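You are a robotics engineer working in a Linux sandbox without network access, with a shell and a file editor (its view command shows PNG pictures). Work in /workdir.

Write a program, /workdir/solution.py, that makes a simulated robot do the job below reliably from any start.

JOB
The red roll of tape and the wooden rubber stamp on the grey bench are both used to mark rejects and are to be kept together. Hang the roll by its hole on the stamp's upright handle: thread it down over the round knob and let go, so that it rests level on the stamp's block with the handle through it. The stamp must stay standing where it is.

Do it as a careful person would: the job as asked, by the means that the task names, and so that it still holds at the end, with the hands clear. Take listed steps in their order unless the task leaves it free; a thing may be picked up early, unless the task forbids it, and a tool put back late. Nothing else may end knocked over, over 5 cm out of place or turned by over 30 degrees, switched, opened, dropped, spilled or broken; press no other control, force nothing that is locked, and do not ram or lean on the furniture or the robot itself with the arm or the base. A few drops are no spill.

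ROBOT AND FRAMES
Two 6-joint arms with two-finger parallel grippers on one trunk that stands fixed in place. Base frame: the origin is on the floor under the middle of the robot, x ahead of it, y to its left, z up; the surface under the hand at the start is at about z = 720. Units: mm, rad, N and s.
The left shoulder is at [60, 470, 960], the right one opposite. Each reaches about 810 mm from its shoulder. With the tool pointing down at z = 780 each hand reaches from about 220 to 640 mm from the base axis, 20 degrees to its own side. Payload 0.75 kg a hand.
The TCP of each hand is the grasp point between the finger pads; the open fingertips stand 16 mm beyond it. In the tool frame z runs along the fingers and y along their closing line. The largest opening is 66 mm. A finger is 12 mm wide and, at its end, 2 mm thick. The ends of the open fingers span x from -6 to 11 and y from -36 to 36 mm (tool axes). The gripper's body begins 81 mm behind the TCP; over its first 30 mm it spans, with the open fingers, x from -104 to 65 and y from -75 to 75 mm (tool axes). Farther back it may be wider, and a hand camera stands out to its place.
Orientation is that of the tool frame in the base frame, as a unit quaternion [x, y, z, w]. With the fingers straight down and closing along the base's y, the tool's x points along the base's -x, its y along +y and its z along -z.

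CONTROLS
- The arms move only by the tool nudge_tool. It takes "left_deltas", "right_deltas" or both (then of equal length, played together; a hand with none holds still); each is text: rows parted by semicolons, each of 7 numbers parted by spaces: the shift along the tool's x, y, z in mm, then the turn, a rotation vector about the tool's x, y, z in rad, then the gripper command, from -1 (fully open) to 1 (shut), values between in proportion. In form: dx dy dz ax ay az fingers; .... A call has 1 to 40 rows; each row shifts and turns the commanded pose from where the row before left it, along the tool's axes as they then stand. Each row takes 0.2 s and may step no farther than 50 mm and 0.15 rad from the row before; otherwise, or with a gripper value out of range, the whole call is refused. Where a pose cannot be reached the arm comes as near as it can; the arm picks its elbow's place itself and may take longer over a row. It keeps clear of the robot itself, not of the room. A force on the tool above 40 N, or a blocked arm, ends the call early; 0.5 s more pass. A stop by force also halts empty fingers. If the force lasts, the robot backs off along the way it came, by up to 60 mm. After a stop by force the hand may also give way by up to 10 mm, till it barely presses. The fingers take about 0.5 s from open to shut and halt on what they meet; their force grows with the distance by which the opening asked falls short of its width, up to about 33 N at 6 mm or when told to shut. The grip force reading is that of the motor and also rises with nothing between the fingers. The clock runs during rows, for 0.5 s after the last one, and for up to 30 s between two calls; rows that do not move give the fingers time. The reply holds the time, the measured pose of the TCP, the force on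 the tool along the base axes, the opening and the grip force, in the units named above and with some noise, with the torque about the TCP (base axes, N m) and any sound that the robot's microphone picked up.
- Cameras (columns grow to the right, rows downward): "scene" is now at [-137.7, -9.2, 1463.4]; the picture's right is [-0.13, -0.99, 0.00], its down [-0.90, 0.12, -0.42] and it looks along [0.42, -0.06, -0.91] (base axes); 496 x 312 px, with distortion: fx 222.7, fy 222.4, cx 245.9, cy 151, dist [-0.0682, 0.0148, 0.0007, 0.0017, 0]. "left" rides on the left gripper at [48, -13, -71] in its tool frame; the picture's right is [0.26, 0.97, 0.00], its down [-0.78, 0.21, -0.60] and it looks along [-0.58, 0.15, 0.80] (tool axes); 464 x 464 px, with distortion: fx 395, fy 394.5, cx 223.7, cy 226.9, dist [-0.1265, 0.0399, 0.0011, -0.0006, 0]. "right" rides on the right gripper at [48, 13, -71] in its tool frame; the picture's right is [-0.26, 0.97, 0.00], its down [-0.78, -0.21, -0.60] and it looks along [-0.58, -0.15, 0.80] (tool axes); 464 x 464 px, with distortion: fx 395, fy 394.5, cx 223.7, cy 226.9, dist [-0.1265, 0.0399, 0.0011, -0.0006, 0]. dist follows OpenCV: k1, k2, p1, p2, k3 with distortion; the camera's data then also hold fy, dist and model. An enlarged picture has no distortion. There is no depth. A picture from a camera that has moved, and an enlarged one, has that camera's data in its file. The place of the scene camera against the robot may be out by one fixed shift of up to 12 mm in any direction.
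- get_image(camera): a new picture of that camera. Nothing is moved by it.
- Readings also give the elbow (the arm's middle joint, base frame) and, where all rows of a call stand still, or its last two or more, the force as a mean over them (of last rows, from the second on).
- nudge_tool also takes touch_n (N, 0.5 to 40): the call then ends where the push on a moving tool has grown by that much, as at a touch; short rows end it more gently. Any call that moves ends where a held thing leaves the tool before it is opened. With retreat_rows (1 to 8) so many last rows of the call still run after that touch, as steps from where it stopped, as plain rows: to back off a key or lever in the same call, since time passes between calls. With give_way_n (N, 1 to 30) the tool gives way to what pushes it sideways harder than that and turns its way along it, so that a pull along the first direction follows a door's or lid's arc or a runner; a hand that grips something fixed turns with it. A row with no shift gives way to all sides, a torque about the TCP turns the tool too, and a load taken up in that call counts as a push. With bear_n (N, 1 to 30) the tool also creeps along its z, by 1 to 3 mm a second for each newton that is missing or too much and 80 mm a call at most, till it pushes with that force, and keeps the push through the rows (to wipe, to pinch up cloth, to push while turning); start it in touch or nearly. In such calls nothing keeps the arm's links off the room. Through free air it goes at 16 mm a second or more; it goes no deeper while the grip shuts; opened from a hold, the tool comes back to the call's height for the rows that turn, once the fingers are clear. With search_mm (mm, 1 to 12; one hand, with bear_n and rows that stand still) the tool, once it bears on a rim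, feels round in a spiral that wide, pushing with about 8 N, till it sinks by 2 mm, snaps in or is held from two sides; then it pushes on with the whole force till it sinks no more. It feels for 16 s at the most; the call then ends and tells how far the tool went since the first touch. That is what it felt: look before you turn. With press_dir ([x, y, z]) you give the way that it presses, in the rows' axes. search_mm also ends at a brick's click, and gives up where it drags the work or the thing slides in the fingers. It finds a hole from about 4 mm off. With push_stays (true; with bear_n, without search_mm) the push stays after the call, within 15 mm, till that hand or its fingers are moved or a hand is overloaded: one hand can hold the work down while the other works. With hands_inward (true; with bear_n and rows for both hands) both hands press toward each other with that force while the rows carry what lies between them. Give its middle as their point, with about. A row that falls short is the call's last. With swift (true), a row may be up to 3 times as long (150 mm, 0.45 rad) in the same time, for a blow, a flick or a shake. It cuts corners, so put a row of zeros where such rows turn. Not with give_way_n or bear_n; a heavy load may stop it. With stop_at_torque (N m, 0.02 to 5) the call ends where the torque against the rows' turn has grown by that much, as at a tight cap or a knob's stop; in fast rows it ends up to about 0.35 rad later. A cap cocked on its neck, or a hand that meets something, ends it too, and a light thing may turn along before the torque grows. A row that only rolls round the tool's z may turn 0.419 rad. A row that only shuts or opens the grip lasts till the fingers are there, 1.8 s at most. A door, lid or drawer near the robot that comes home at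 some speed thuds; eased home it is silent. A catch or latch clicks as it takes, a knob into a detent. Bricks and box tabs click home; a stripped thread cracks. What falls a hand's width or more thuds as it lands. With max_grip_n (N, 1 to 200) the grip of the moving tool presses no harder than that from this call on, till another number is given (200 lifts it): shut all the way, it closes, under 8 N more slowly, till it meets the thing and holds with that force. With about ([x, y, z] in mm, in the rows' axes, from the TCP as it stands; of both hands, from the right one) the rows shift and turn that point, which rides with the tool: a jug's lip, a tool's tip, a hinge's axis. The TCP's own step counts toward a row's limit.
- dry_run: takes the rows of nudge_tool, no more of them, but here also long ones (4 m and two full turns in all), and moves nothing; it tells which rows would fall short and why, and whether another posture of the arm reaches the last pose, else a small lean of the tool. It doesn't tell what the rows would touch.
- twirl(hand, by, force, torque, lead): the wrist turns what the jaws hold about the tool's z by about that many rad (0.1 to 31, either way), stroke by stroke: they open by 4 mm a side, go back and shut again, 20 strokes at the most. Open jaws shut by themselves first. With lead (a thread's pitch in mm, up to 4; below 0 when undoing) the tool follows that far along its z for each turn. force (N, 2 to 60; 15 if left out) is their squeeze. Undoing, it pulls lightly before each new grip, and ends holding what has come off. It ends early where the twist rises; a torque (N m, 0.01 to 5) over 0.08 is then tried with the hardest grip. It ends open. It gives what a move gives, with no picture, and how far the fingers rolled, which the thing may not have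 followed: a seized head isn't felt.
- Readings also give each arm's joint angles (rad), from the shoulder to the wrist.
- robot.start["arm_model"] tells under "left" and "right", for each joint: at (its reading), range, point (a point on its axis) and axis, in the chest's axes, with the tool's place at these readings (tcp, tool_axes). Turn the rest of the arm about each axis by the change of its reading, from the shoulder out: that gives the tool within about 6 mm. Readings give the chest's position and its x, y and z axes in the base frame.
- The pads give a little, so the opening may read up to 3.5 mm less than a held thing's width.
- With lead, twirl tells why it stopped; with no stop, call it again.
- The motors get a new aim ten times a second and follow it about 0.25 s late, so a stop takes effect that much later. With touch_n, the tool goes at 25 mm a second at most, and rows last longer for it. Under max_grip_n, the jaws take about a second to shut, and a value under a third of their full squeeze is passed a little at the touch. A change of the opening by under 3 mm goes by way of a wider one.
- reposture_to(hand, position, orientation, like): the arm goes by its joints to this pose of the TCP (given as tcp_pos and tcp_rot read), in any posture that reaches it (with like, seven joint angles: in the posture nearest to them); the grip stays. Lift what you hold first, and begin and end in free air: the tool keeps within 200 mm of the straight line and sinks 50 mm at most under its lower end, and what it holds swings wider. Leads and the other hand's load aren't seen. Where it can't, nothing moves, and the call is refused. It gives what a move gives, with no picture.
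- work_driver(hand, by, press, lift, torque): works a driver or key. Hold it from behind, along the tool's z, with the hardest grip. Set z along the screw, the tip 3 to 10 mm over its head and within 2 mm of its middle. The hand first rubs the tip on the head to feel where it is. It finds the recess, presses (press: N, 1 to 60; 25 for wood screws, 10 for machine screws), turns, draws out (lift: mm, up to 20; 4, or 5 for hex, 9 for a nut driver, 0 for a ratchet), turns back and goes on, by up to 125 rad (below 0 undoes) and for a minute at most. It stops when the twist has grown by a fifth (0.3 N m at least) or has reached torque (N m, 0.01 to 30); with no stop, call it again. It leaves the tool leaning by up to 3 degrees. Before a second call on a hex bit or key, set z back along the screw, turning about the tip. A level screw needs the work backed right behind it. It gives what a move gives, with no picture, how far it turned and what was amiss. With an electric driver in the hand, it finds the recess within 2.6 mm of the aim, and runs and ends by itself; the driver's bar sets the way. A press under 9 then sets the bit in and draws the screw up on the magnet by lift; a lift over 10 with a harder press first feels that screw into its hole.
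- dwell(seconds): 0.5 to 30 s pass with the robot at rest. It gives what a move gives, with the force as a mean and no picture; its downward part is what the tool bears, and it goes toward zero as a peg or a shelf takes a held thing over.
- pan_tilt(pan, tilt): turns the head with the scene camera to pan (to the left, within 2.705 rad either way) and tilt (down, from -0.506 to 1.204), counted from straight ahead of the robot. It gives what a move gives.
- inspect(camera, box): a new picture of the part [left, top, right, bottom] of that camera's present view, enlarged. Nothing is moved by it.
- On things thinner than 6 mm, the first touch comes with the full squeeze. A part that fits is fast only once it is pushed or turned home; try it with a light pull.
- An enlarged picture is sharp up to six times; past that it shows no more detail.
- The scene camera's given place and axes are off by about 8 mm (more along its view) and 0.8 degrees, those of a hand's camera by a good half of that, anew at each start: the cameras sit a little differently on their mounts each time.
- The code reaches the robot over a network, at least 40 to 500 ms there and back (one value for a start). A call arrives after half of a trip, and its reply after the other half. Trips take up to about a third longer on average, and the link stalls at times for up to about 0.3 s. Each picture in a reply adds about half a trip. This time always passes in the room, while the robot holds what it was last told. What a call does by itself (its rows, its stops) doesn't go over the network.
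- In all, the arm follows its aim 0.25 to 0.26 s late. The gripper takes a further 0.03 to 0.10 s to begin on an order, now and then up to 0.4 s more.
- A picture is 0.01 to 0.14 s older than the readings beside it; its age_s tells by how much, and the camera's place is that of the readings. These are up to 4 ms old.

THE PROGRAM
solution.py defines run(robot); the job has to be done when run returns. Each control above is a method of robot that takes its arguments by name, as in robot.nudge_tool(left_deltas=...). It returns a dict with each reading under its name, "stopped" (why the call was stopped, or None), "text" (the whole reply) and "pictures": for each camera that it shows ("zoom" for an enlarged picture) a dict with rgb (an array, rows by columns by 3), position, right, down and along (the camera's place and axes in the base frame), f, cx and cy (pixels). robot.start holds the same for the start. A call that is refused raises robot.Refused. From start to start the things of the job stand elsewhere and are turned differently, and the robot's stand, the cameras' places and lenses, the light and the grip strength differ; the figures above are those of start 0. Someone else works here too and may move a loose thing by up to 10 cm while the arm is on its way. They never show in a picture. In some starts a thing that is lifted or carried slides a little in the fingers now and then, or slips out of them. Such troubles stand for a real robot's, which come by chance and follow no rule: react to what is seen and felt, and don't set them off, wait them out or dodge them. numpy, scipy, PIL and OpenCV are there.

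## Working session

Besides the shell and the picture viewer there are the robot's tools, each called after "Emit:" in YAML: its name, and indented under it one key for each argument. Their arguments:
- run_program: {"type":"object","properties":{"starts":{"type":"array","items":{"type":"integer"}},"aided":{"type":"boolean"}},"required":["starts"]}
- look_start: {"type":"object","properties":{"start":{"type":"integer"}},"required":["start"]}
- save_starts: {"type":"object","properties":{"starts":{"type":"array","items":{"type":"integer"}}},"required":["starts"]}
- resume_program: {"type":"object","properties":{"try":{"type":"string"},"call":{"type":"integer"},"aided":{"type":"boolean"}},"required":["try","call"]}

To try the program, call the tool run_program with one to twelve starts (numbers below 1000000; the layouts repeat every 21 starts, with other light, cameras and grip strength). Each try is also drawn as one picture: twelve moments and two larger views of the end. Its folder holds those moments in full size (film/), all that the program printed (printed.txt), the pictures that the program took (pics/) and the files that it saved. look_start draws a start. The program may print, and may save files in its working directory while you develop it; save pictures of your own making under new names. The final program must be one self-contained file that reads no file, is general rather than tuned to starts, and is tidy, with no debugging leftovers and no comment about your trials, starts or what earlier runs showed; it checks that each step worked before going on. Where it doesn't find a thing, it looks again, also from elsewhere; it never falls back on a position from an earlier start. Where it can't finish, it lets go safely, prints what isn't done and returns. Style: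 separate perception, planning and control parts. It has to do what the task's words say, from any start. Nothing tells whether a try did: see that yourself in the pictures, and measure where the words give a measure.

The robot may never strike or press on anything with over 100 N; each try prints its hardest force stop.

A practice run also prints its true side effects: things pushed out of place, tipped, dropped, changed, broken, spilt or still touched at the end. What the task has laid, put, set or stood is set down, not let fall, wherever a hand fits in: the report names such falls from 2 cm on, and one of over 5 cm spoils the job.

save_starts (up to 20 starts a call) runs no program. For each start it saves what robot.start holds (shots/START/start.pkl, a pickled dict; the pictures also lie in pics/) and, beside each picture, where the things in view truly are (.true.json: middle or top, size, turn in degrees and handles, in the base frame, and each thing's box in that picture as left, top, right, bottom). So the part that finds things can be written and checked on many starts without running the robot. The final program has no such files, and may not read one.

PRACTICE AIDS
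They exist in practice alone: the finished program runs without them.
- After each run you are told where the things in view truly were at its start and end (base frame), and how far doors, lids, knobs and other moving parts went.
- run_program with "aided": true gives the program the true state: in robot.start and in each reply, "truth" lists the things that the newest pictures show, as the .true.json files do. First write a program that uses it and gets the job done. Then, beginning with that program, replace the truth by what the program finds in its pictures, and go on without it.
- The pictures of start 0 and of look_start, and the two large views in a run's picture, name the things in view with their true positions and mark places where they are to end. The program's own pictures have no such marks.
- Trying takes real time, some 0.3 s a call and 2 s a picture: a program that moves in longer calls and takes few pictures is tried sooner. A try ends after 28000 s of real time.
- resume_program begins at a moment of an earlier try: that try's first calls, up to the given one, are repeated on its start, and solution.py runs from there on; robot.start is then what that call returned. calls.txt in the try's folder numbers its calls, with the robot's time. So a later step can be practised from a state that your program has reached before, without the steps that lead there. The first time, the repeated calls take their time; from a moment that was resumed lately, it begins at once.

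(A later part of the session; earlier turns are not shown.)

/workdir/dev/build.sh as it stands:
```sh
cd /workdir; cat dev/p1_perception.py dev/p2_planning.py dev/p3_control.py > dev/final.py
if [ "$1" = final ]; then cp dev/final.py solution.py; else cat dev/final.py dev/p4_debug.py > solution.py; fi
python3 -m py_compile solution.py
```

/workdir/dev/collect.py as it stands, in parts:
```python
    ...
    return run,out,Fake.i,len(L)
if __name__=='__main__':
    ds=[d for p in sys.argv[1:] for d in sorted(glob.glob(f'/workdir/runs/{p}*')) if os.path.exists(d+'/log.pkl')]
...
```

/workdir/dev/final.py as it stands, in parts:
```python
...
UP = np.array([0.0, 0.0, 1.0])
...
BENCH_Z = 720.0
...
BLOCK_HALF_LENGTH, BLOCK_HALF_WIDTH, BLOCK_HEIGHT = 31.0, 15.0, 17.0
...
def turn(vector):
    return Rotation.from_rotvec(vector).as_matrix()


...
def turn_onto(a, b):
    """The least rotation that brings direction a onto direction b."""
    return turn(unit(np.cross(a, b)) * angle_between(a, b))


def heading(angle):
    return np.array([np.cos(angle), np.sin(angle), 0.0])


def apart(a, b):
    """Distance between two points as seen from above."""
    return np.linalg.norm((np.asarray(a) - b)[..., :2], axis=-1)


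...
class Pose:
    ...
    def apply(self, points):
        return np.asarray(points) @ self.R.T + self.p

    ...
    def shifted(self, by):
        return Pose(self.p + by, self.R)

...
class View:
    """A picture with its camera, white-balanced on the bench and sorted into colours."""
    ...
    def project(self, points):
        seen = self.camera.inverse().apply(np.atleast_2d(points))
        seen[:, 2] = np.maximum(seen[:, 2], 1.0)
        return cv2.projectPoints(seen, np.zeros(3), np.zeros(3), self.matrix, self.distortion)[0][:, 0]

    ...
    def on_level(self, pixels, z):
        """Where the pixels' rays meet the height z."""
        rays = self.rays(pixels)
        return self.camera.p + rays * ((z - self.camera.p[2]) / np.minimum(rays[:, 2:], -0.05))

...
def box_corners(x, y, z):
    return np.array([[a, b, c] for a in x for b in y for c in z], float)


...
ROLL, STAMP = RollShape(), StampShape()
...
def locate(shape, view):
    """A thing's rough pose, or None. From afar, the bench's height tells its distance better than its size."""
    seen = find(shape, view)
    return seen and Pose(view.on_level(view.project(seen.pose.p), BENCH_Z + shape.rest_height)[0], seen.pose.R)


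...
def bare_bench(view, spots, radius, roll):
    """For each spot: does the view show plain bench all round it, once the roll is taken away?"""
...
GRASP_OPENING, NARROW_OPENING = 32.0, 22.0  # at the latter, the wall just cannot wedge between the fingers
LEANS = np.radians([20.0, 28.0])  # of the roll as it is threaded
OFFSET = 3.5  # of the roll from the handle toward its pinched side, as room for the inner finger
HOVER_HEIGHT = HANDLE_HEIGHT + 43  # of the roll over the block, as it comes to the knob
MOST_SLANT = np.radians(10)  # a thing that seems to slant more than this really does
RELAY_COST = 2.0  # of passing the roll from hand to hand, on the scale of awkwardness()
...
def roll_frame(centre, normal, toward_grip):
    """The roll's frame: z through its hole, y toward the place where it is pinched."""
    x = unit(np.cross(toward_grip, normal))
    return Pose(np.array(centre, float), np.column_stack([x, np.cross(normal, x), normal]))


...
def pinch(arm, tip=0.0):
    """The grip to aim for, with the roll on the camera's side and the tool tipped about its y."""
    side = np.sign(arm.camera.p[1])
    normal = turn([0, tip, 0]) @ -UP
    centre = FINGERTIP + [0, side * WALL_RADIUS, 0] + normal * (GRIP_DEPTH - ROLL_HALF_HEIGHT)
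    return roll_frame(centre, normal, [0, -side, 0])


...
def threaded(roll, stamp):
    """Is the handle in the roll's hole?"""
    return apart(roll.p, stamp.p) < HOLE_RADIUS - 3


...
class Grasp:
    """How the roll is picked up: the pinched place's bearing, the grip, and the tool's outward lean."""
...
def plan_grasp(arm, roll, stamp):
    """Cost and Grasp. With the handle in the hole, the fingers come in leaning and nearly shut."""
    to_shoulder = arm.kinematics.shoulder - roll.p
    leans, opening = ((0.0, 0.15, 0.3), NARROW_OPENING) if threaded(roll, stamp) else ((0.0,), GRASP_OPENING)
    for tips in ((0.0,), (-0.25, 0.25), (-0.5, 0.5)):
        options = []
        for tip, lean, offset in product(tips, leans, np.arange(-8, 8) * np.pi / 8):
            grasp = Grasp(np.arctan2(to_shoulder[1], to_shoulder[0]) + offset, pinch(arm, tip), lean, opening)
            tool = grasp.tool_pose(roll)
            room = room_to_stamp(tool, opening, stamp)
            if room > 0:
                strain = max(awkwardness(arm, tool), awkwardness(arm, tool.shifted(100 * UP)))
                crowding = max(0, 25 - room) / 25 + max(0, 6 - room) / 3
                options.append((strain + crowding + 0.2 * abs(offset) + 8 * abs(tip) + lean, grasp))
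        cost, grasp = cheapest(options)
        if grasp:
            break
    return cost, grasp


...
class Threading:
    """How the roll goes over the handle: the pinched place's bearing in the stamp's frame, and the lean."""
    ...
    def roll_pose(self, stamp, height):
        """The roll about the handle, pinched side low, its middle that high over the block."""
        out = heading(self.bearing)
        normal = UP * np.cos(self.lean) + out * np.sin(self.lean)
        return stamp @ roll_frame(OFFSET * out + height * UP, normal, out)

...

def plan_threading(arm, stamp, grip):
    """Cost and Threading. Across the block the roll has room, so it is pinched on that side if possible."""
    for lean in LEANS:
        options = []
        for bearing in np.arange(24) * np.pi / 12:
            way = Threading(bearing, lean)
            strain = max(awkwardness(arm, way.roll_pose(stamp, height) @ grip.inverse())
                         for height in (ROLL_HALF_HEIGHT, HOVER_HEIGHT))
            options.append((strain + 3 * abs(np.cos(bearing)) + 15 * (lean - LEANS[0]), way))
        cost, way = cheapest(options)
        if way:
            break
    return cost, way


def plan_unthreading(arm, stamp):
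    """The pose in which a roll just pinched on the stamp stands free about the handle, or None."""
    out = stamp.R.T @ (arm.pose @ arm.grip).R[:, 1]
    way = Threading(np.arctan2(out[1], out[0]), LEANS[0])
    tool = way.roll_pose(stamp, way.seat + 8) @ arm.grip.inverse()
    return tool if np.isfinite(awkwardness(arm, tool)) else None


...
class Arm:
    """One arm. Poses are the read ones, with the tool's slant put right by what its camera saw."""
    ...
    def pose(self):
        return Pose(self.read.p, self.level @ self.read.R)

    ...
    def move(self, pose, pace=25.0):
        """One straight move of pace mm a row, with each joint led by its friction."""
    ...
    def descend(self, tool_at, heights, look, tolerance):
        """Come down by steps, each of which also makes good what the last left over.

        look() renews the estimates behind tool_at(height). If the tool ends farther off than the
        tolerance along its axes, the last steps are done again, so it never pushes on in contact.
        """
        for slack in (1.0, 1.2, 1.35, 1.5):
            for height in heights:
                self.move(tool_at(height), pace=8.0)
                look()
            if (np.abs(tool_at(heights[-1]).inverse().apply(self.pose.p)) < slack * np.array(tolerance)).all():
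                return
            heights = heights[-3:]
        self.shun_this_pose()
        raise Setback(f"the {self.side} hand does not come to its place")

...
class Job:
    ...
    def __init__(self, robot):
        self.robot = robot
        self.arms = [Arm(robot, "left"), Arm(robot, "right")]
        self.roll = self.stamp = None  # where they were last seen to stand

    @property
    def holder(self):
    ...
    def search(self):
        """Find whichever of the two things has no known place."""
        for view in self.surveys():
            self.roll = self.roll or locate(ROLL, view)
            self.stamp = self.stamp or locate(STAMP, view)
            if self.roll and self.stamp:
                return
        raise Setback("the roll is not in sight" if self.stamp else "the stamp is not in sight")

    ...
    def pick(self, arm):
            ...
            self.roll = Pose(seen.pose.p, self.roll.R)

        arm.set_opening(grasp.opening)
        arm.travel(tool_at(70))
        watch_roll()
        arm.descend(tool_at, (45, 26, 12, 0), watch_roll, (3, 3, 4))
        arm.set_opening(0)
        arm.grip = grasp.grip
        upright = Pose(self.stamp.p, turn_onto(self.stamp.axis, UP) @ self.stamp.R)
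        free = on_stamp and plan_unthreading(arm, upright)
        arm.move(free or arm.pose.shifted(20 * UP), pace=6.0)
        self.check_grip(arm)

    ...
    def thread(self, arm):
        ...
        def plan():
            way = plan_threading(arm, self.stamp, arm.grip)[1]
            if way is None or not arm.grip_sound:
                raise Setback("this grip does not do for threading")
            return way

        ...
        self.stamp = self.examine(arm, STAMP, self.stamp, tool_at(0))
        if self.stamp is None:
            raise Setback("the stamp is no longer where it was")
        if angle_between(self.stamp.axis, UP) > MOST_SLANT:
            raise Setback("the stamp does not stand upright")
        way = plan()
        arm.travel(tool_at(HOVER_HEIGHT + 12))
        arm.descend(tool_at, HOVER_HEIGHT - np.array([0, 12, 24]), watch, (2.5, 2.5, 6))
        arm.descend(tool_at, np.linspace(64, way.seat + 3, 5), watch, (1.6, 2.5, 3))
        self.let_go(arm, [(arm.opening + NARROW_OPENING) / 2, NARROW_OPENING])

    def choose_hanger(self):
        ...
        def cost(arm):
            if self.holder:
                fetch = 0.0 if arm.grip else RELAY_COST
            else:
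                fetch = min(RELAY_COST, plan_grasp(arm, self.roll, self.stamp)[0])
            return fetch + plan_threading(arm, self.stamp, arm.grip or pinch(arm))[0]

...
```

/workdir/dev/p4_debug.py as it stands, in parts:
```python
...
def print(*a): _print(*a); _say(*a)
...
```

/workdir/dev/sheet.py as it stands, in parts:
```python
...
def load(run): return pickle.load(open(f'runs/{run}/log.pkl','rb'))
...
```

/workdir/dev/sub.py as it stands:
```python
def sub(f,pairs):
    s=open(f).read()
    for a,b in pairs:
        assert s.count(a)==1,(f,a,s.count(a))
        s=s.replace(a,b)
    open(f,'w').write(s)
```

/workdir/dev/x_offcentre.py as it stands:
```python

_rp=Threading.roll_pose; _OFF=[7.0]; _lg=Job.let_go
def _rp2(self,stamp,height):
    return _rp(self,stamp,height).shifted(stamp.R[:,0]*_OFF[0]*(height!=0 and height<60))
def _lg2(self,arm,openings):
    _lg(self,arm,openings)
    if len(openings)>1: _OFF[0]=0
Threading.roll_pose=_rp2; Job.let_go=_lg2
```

```bash
cd /workdir && cat runs/032_start134/printed.txt; cat runs/032_start134/calls.txt | cut -c1-150 | sed -n '55,110p'; for r in 033 034 035 036 037 038 039 040; do echo == $r; ls runs/${r}_start134 | tr '\n' ' '; head -c 900 runs/${r}_start134/printed.txt; done
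```

```text
Setback: the roll has moved.
Setback: the roll does not rest level on the block.
Setback: the left hand does not come to its place.
Done: the roll rests level on the stamp's block, with the handle through it.
55 89.8 s nudge_tool
56 91.5 s nudge_tool
57 93.5 s nudge_tool
58 96.0 s nudge_tool
59 98.1 s nudge_tool
60 99.8 s nudge_tool
61 103.6 s nudge_tool
62 107.8 s nudge_tool
63 108.1 s get_image
64 110.3 s nudge_tool
65 112.3 s nudge_tool
66 114.2 s nudge_tool
67 114.6 s get_image
68 117.1 s nudge_tool
69 117.4 s get_image
70 119.6 s nudge_tool
71 120.0 s get_image
72 121.9 s nudge_tool
73 122.3 s get_image
74 124.3 s nudge_tool
75 124.7 s get_image
76 126.7 s nudge_tool
77 128.8 s nudge_tool
78 129.1 s get_image
79 132.5 s nudge_tool
80 138.9 s nudge_tool
81 139.2 s get_image
82 142.4 s nudge_tool
83 144.1 s nudge_tool
84 144.3 s get_image
85 146.6 s nudge_tool
86 146.9 s get_image
87 149.2 s nudge_tool
88 149.5 s get_image
89 152.0 s nudge_tool
90 152.3 s get_image
91 154.6 s nudge_tool
92 154.8 s get_image
93 157.1 s nudge_tool
94 157.4 s get_image
95 159.5 s nudge_tool
96 159.9 s get_image
97 162.1 s nudge_tool
98 162.4 s get_image
99 164.9 s nudge_tool
100 165.3 s get_image
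101 167.4 s nudge_tool
102 167.8 s get_image
103 169.9 s nudge_tool
104 170.2 s get_image
105 172.3 s nudge_tool
106 173.8 s nudge_tool
107 175.5 s nudge_tool
108 177.6 s nudge_tool
109 179.8 s nudge_tool
110 181.9 s nudge_tool
== 033
calls.txt film film.png pics printed.txt solution.py [362.5, 94.5, 747.3] [0.85, 0.503, -0.081, -0.136] 11.7 [-12.7, 12.0, 4.7]
[329.6, -373.9, 998.7] [-0.001, 1.0, 0.022, 0.022] 66.0 [1.7, 0.8, -0.3]
== 034
calls.txt film film.png printed.txt solution.py [363.8, 93.1, 747.0] [0.851, 0.501, -0.08, -0.133] 22.1 [-14.3, 14.4, 4.0]
[329.5, -373.5, 998.5] [-0.001, 1.0, 0.022, 0.022] 66.0 [2.1, 0.1, 0.1]
== 035
calls.txt film film.png printed.txt solution.py [365.7, 91.3, 755.2] [0.851, 0.501, -0.08, -0.133] 22.1 [0.5, -2.9, -8.6]
[329.5, -373.5, 998.5] [-0.001, 1.0, 0.022, 0.022] 66.0 [1.5, 0.7, -0.3]
== 036
calls.txt film film.png printed.txt solution.py [367.3, 90.7, 776.6] [0.852, 0.499, -0.081, -0.132] 22.1 [3.8, -4.8, -7.9]
[329.4, -373.5, 998.5] [-0.001, 1.0, 0.022, 0.022] 66.0 [1.5, 2.0, -0.4]
== 037
calls.txt film film.png printed.txt solution.py [369.0, 89.7, 780.5] [0.853, 0.5, -0.081, -0.128] 22.1 [5.8, -6.5, -5.8]
== 038
calls.txt film film.png printed.txt solution.py [372.5, 88.0, 804.5] [0.852, 0.499, -0.082, -0.132] 22.1 [1.2, -1.8, -7.9]
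== 039
calls.txt film film.png printed.txt solution.py [373.6, 86.9, 863.8] [0.851, 0.502, -0.081, -0.133] 65.7 [-1.5, 1.4, -6.8]
== 040
calls.txt film film.png pics printed.txt solution.py [372.2, 132.6, 851.3] [0.85, 0.504, -0.079, -0.13] 65.7 [14.9, -15.3, -4.8]
```

```bash
cd /workdir && cat > dev/neigh.py <<'E'
import sys,json,time,pickle; sys.path.insert(0,'dev')
from final import *
np.set_printoptions(precision=0,suppress=True,linewidth=200)
names={}
for i in range(21):
    T={x['name']:x for x in json.load(open(f'shots/{i}/pics/000_scene.true.json'))['things']}
    st=T['rubber stamp']; ro=T['roll of marking tape']; R=turn(np.radians(st['yaw'])*UP)
    out=f"{i} st{st['centre'][:2]} y{st['yaw']:.0f} "
    for n,x in T.items():
        names[n]=x.get('size')
        if n in('rubber stamp','roll of marking tape') or 'centre' not in x: continue
        d=R.T@(np.array(x['centre'])-st['centre']); dr=apart(x['centre'],np.array(ro['centre']))
        if np.hypot(*d[:2])<190: out+=f"| {n[:8]} S {np.hypot(*d[:2]):.0f}@{np.degrees(np.arctan2(d[1],d[0]))%360:.0f} "
        if dr<130: out+=f"| {n[:8]} R {dr:.0f} "
    print(out)
print(names)
E
python3 dev/neigh.py
```

```text
0 st[367.0, 25.0] y157 | small wh S 152@194 
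1 st[314.0, -1.0] y-106 
2 st[396.0, 122.0] y-27 | small wh S 134@336 | small wh R 129 
3 st[357.0, 215.0] y-57 
4 st[457.0, 82.0] y-31 | small wh S 159@360 
5 st[307.0, 89.0] y-119 
6 st[288.0, 145.0] y-73 
7 st[273.0, 80.0] y1 | small wh S 168@349 
8 st[333.0, 123.0] y61 | small wh S 132@265 
9 st[404.0, 98.0] y49 | small wh S 175@295 
10 st[273.0, 81.0] y-124 
11 st[435.0, 118.0] y-178 | small wh S 170@134 | aluminiu S 189@232 
12 st[330.0, 3.0] y143 | small wh S 124@216 
13 st[414.0, 83.0] y24 
14 st[381.0, -19.0] y48 | small wh S 135@320 
15 st[397.0, 187.0] y63 | small wh S 173@245 
16 st[350.0, 140.0] y-36 
17 st[359.0, 150.0] y114 | circuit  R 123 
18 st[436.0, 6.0] y-93 | small wh S 104@158 | circuit  S 133@22 
19 st[423.0, 67.0] y164 
20 st[416.0, 88.0] y-73 | small wh S 86@47 
{'roll of marking tape': [80.0, 80.0, 18.0], 'rubber stamp': [62.0, 32.0, 78.0], 'test button': None, 'circuit board': [100.0, 70.0, 19.0], 'lid': [32.0, 32.0, 13.0], 'flash button': None, 'small white cup': [72.0, 70.0, 78.0], 'hex key': [95.0, 36.0, 5.0], 'battery pack': [38.0, 70.0, 22.0], 'water bottle': [64.0, 64.0, 213.0], 'tester lid': None, 'tester lid clamp': None, 'sprung pin bed': None, 'aluminium plate': [80.0, 50.0, 2.0], 'inspect button': None, 'reset button': None}
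```

View /workdir/runs/041_start134/film.png

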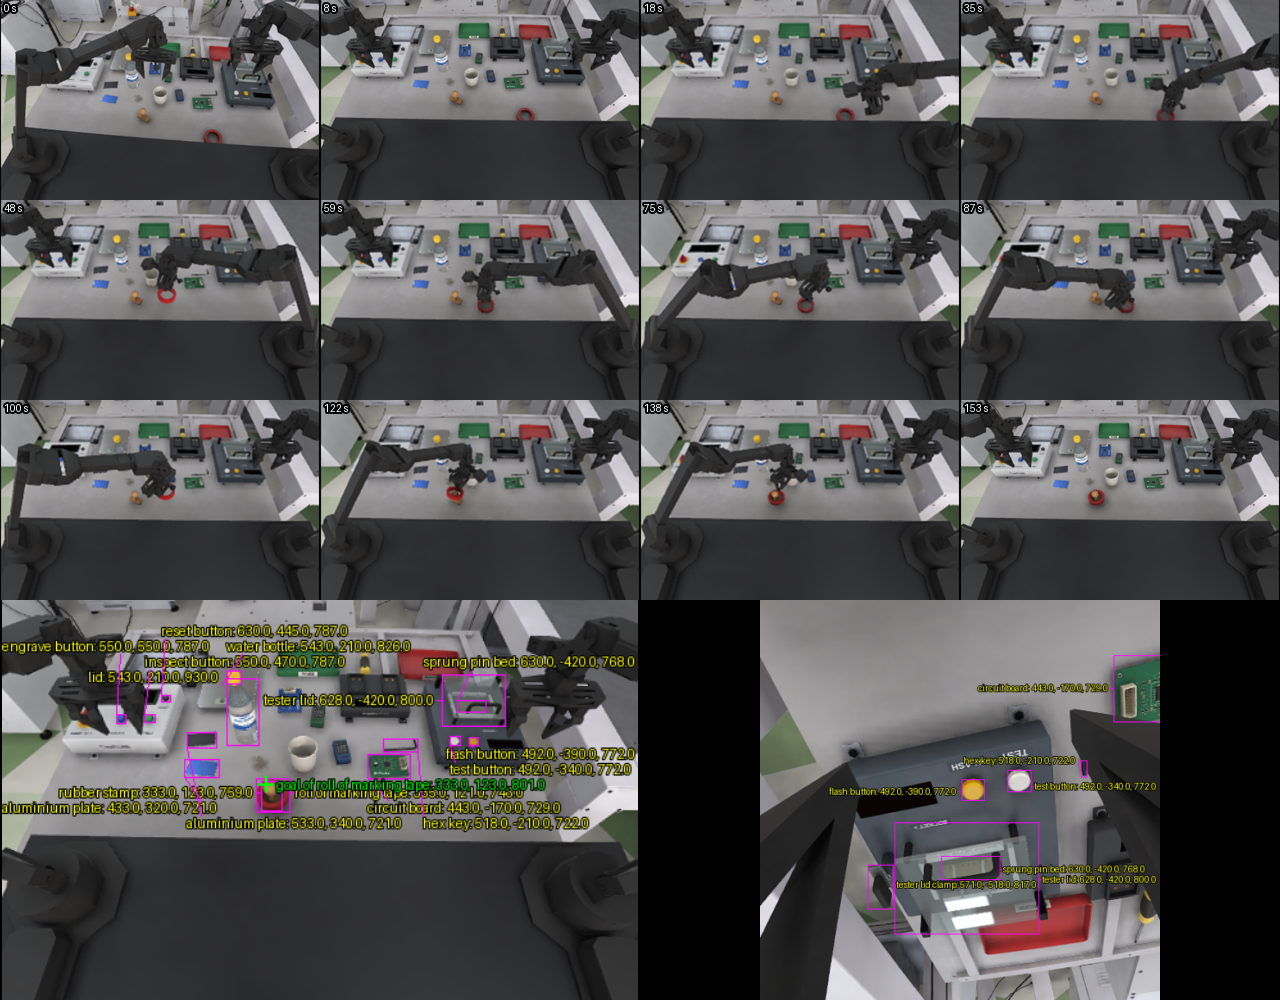

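```bash
cd /workdir && ls runs/031_start122/pics | head -8; cat runs/031_start122/pics/*zoom*.json | head -40; ls runs/03[12]*/pics/*zoom*.png | wc -l
```

```text
000_left.json
000_left.png
000_right.json
000_right.png
000_scene.json
000_scene.png
005_scene.json
005_scene.png
{"position": [-125.1, -0.0, 1473.9], "right": [0.0005, -1.0, 0.0], "down": [-0.8414, -0.0004, -0.5405], "along": [0.5405, 0.0003, -0.8414], "f": 501.2, "cx": 249.5, "cy": 165.2, "age_s": 0.036}{"position": [-125.1, -0.0, 1473.9], "right": [0.0005, -1.0, 0.0], "down": [-0.8414, -0.0004, -0.5405], "along": [0.5405, 0.0003, -0.8414], "f": 501.2, "cx": 249.5, "cy": 165.2, "age_s": 0.021}{"position": [-125.1, -0.0, 1473.9], "right": [0.0005, -1.0, 0.0], "down": [-0.8414, -0.0004, -0.5405], "along": [0.5405, 0.0003, -0.8414], "f": 501.2, "cx": 249.5, "cy": 165.2, "age_s": 0.026}36
```

```bash
cd /workdir && cat > dev/clut.py <<'E'
import sys,json,glob,pickle; sys.path.insert(0,'dev')
from final import *
from PIL import Image
def load(p):
    d=json.load(open(p[:-4]+'.json')); d['rgb']=np.array(Image.open(p).convert('RGB')); return d
def standing_clutter(view, roll, stamp):
    spots = box_corners(*[np.arange(-195, 196, 15)] * 2, (-BLOCK_HEIGHT,)) + stamp.p
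    spots = spots[(apart(spots, stamp.p) > 60) & (apart(spots, stamp.p) < 195)]
    for height in (0, 25, 50):
        behind = view.on_level(view.project(spots + height * UP), BENCH_Z)
        spots = spots[~bare_bench(view, behind, 10, roll)]
    return spots
if __name__=='__main__':
    tiles=[]
    for d in sorted(glob.glob('runs/03[12]_*'),key=lambda s:int(s.split('start')[1])%21):
        p=sorted(glob.glob(d+'/pics/*zoom*.png'))[0]; pic=load(p); v=View(pic)
        roll,st=locate(ROLL,v),locate(STAMP,v)
        if st is None: print(d,'no stamp'); continue
        c=standing_clutter(v,roll,st); im=pic['rgb'].copy()
        for q in v.project(c): cv2.circle(im,tuple(np.rint(q).astype(int)),1,(255,0,255),-1)
        m=v.project(st.p)[0].astype(int); im=cv2.copyMakeBorder(im,150,150,150,150,0)[m[1]+150-115:m[1]+150+65,m[0]+150-125:m[0]+150+125].copy()
        cv2.putText(im,str(int(d.split('start')[1])%21),(2,14),0,0.5,(255,255,0)); tiles.append(im)
    while len(tiles)%5: tiles.append(tiles[0]*0)
    Image.fromarray(np.vstack([np.hstack(tiles[i:i+5]) for i in range(0,len(tiles),5)])).save('/tmp/clut.png')
E
time python3 dev/clut.py
```

```text
real	0m44.799s
user	0m42.053s
sys	0m8.193s
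```

View /tmp/clut.png

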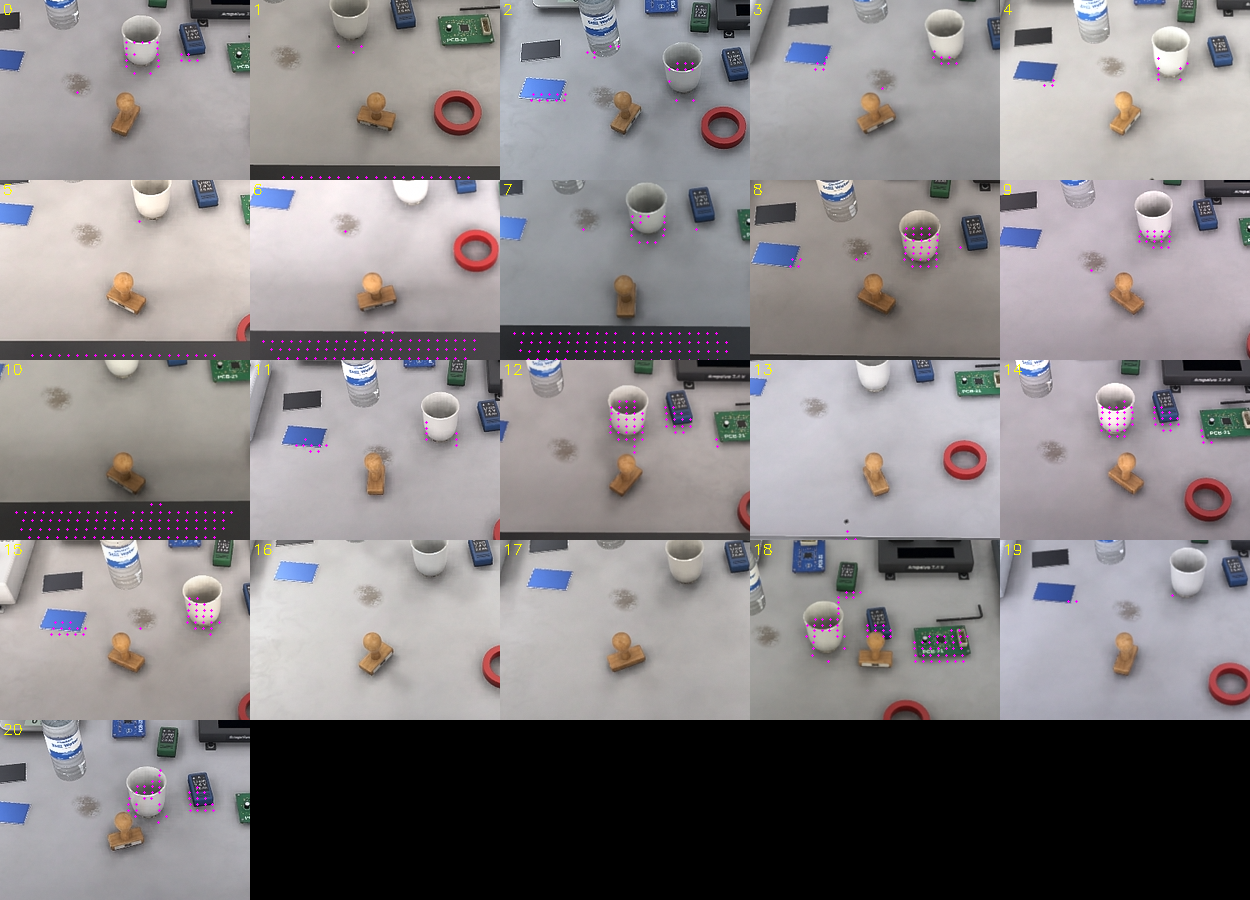

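```bash
cd /workdir && cp dev/p1_perception.py dev/p1_v5.bak && cp dev/p2_planning.py dev/p2_v5.bak && cp dev/p3_control.py dev/p3_v5.bak && cat >> dev/p1_perception.py <<'E'


def clutter_near(view, stamp, roll):
    """The places round the stamp where, for all that the view tells, something tall may stand."""
    spots = stamp.p + box_corners(*[np.arange(-195, 196, 15)] * 2, (-BLOCK_HEIGHT,))
    spots = spots[np.abs(apart(spots, stamp.p) - 130) < 70]
    for height in (0, 25, 50):
        if len(spots):
            spots = spots[~bare_bench(view, view.on_level(view.project(spots + height * UP), BENCH_Z), 10, roll)]
    return spots
E
PYTHONPATH=dev python3 - <<'E'
from sub import sub
sub('dev/p2_planning.py',[
("OFFSET = 3.5  # of the roll from the handle toward its pinched side, as room for the inner finger",
 "OFFSET = 2.5  # of the roll across the block toward its pinched side, as room for the inner finger"),
('''    """Cost and Grasp. With the handle in the hole, the fingers come in leaning and nearly shut."""
    to_shoulder = arm.kinematics.shoulder - roll.p
    leans, opening = ((0.0, 0.15, 0.3), NARROW_OPENING) if threaded(roll, stamp) else ((0.0,), GRASP_OPENING)
''','''    """Cost and Grasp. On the stamp, the fingers come in leaning and nearly shut, off the block's ends."""
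    to_shoulder = arm.kinematics.shoulder - roll.p
    on_stamp = threaded(roll, stamp)
    leans, opening = ((0.0, 0.15, 0.3), NARROW_OPENING) if on_stamp else ((0.0,), GRASP_OPENING)
'''),
('''                crowding = max(0, 25 - room) / 25 + max(0, 6 - room) / 3
''','''                crowding = max(0, 25 - room) / 25 + max(0, 6 - room) / 3
                crowding += on_stamp * 6 * (heading(grasp.bearing) @ stamp.R[:, 0]) ** 2
'''),
('''        return stamp @ roll_frame(OFFSET * out + height * UP, normal, out)''',
 '''        return stamp @ roll_frame([0, OFFSET * out[1], height], normal, out)'''),
('''def plan_threading(arm, stamp, grip):
    """Cost and Threading. Across the block the roll has room, so it is pinched on that side if possible."""
''','''def plan_threading(arm, stamp, grip, clutter):
    """Cost and Threading. If possible, the hand stands across the block and leans over bare bench."""
'''),
('''            options.append((strain + 3 * abs(np.cos(bearing)) + 15 * (lean - LEANS[0]), way))
''','''            beneath = apart(clutter, stamp.apply(LEANING_REACH * heading(bearing))) < 40
            crowding = min(2, 0.3 * beneath.sum())
            options.append((strain + crowding + 3 * abs(np.cos(bearing)) + 15 * (lean - LEANS[0]), way))
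'''),
('''MOST_SLANT =''','''LEANING_REACH = 85.0  # from the stamp to the middle of what the leaning hand's outer finger overhangs
MOST_SLANT ='''),
])
sub('dev/p3_control.py',[
('''        self.roll = self.stamp = None  # where they were last seen to stand
''','''        self.roll = self.stamp = None  # where they were last seen to stand
        self.clutter = None  # places near the stamp that the hand had better keep off
'''),
('''            self.stamp = self.stamp or locate(STAMP, view)
''','''            if not self.stamp:
                self.stamp = locate(STAMP, view)
                self.clutter = self.stamp and clutter_near(view, self.stamp, self.roll)
'''),
('''        upright = Pose(self.stamp.p, turn_onto(self.stamp.axis, UP) @ self.stamp.R)
        free = on_stamp and plan_unthreading(arm, upright)
        arm.move(free or arm.pose.shifted(20 * UP), pace=6.0)
''','''        arm.move(arm.pose.shifted(20 * UP), pace=6.0)
        free = on_stamp and plan_unthreading(arm, self.stamp)
        if free:
            arm.move(free, pace=6.0)
'''),
("way = plan_threading(arm, self.stamp, arm.grip)[1]","way = plan_threading(arm, self.stamp, arm.grip, self.clutter)[1]"),
("plan_threading(arm, self.stamp, arm.grip or pinch(arm))[0]","plan_threading(arm, self.stamp, arm.grip or pinch(arm), self.clutter)[0]"),
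("for slack in (1.0, 1.2, 1.35, 1.5):","for slack in (1.0, 1.15, 1.3, 1.45, 1.6):"),
("watch, (1.6, 2.5, 3))","watch, (1.2, 2.3, 3))"),
])
sub('dev/p2_planning.py',[
('''    out = stamp.R.T @ (arm.pose @ arm.grip).R[:, 1]
''','''    stamp = Pose(stamp.p, turn_onto(stamp.axis, UP) @ stamp.R)
    out = stamp.R.T @ (arm.pose @ arm.grip).R[:, 1]
'''),
("way.roll_pose(stamp, way.seat + 8) @","way.roll_pose(stamp, way.seat + 12) @"),
])
E
sh dev/build.sh && cat > dev/test_plan2.py <<'E'
import sys,json,glob,pickle; sys.path.insert(0,'dev')
from final import *
from clut import load
from multiprocessing import Pool
class R: pass
def one(d):
    i=int(d.split('start')[1])%21
    r=R(); r.start=pickle.load(open(f'shots/{i}/start.pkl','rb'))
    v=View(load(sorted(glob.glob(d+'/pics/*zoom*.png'))[0])); roll,st=locate(ROLL,v),locate(STAMP,v)
    c=clutter_near(v,st,roll); out=f'{i:2} n{len(c):3} '
    for side in ('left','right'):
        a=Arm(r,side); out+=f'| {side} g {min(2,plan_grasp(a,roll,st)[0]) if roll else np.nan:.1f} '
        for cl in (c[:0],c):
            c2,w=plan_threading(a,st,pinch(a),cl)
            out+=f' {c2:.1f} '+(f'{np.degrees(w.bearing):3.0f}/{np.degrees(w.lean):.0f}' if w else '      ')
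    return out
if __name__=='__main__':
    for o in Pool(4).map(one,sorted(glob.glob('runs/03[12]_*'),key=lambda s:int(s.split('start')[1])%21)): print(o)
E
python3 dev/test_plan2.py
```

```text
 0 n 72 | left g 2.0  0.7 270/20 1.0 270/20| right g 0.8  0.8  90/20 0.8  90/20
 1 n115 | left g 2.0  2.1 120/20 2.1 120/20| right g 0.5  1.4  75/20 1.4  75/20
 2 n 42 | left g 2.0  0.7  90/20 0.7  90/20| right g 0.5  0.5 270/20 0.5 270/20
 3 n 63 | left g 2.0  0.6  90/20 0.6  90/20| right g 0.5  inf        inf       
 4 n 11 | left g 2.0  0.7  90/20 0.7  90/20| right g 0.5  2.6 270/28 2.6 270/28
 5 n114 | left g nan  1.4 105/20 1.4 105/20| right g nan  2.8  45/20 2.8  45/20
 6 n163 | left g 0.5  0.6  90/20 0.6  90/20| right g 0.5  2.6 300/20 3.2 330/20
 7 n201 | left g 2.0  1.3 270/20 1.3 270/20| right g 0.6  0.7  90/20 0.7  90/20
 8 n125 | left g 2.0  0.5 270/20 1.9  90/20| right g 1.0  3.3 210/20 3.3 210/20
 9 n 26 | left g 2.0  0.9  90/20 0.9  90/20| right g 0.5  inf        inf       
10 n185 | left g 2.0  0.5  90/20 0.5  90/20| right g 0.5  2.8  45/20 2.8  45/20
11 n 17 | left g 2.0  0.7  90/20 0.7  90/20| right g 0.5  inf        inf       
12 n143 | left g 2.0  0.7 270/20 0.7 270/20| right g 1.0  0.9  90/20 0.9  90/20
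13 n 20 | left g 2.0  0.9 270/20 0.9 270/20| right g 0.5  2.2  60/20 2.2  60/20
14 n 83 | left g 2.0  0.4  90/20 0.4  90/20| right g 0.5  0.6 270/20 0.6 270/20
15 n 53 | left g 0.7  0.6 270/20 0.9 270/20| right g 0.6  inf        inf       
16 n 67 | left g 2.0  0.7  90/20 0.7  90/20| right g 0.5  0.5 270/20 0.5 270/20
17 n 48 | left g 2.0  0.6  90/20 0.6  90/20| right g 0.5  4.0 300/28 4.0 300/28
18 n 80 | left g 0.6  1.3 270/20 1.3 270/20| right g 0.6  1.6 270/20 1.6 270/20
19 n  9 | left g 2.0  0.7 270/20 0.7 270/20| right g 0.5  0.6  90/20 0.6  90/20
20 n 41 | left g 2.0  1.4 105/20 1.4 105/20| right g 0.7  1.9 300/20 1.9 300/20
```

```bash
cd /workdir && sed -i 's/_OFF=\[7.0\]/_OFF=[8.5]/' dev/x_offcentre.py && sh dev/build.sh && cat dev/x_offcentre.py >> solution.py && python3 -m py_compile solution.py && echo ok
```

```text
ok
```

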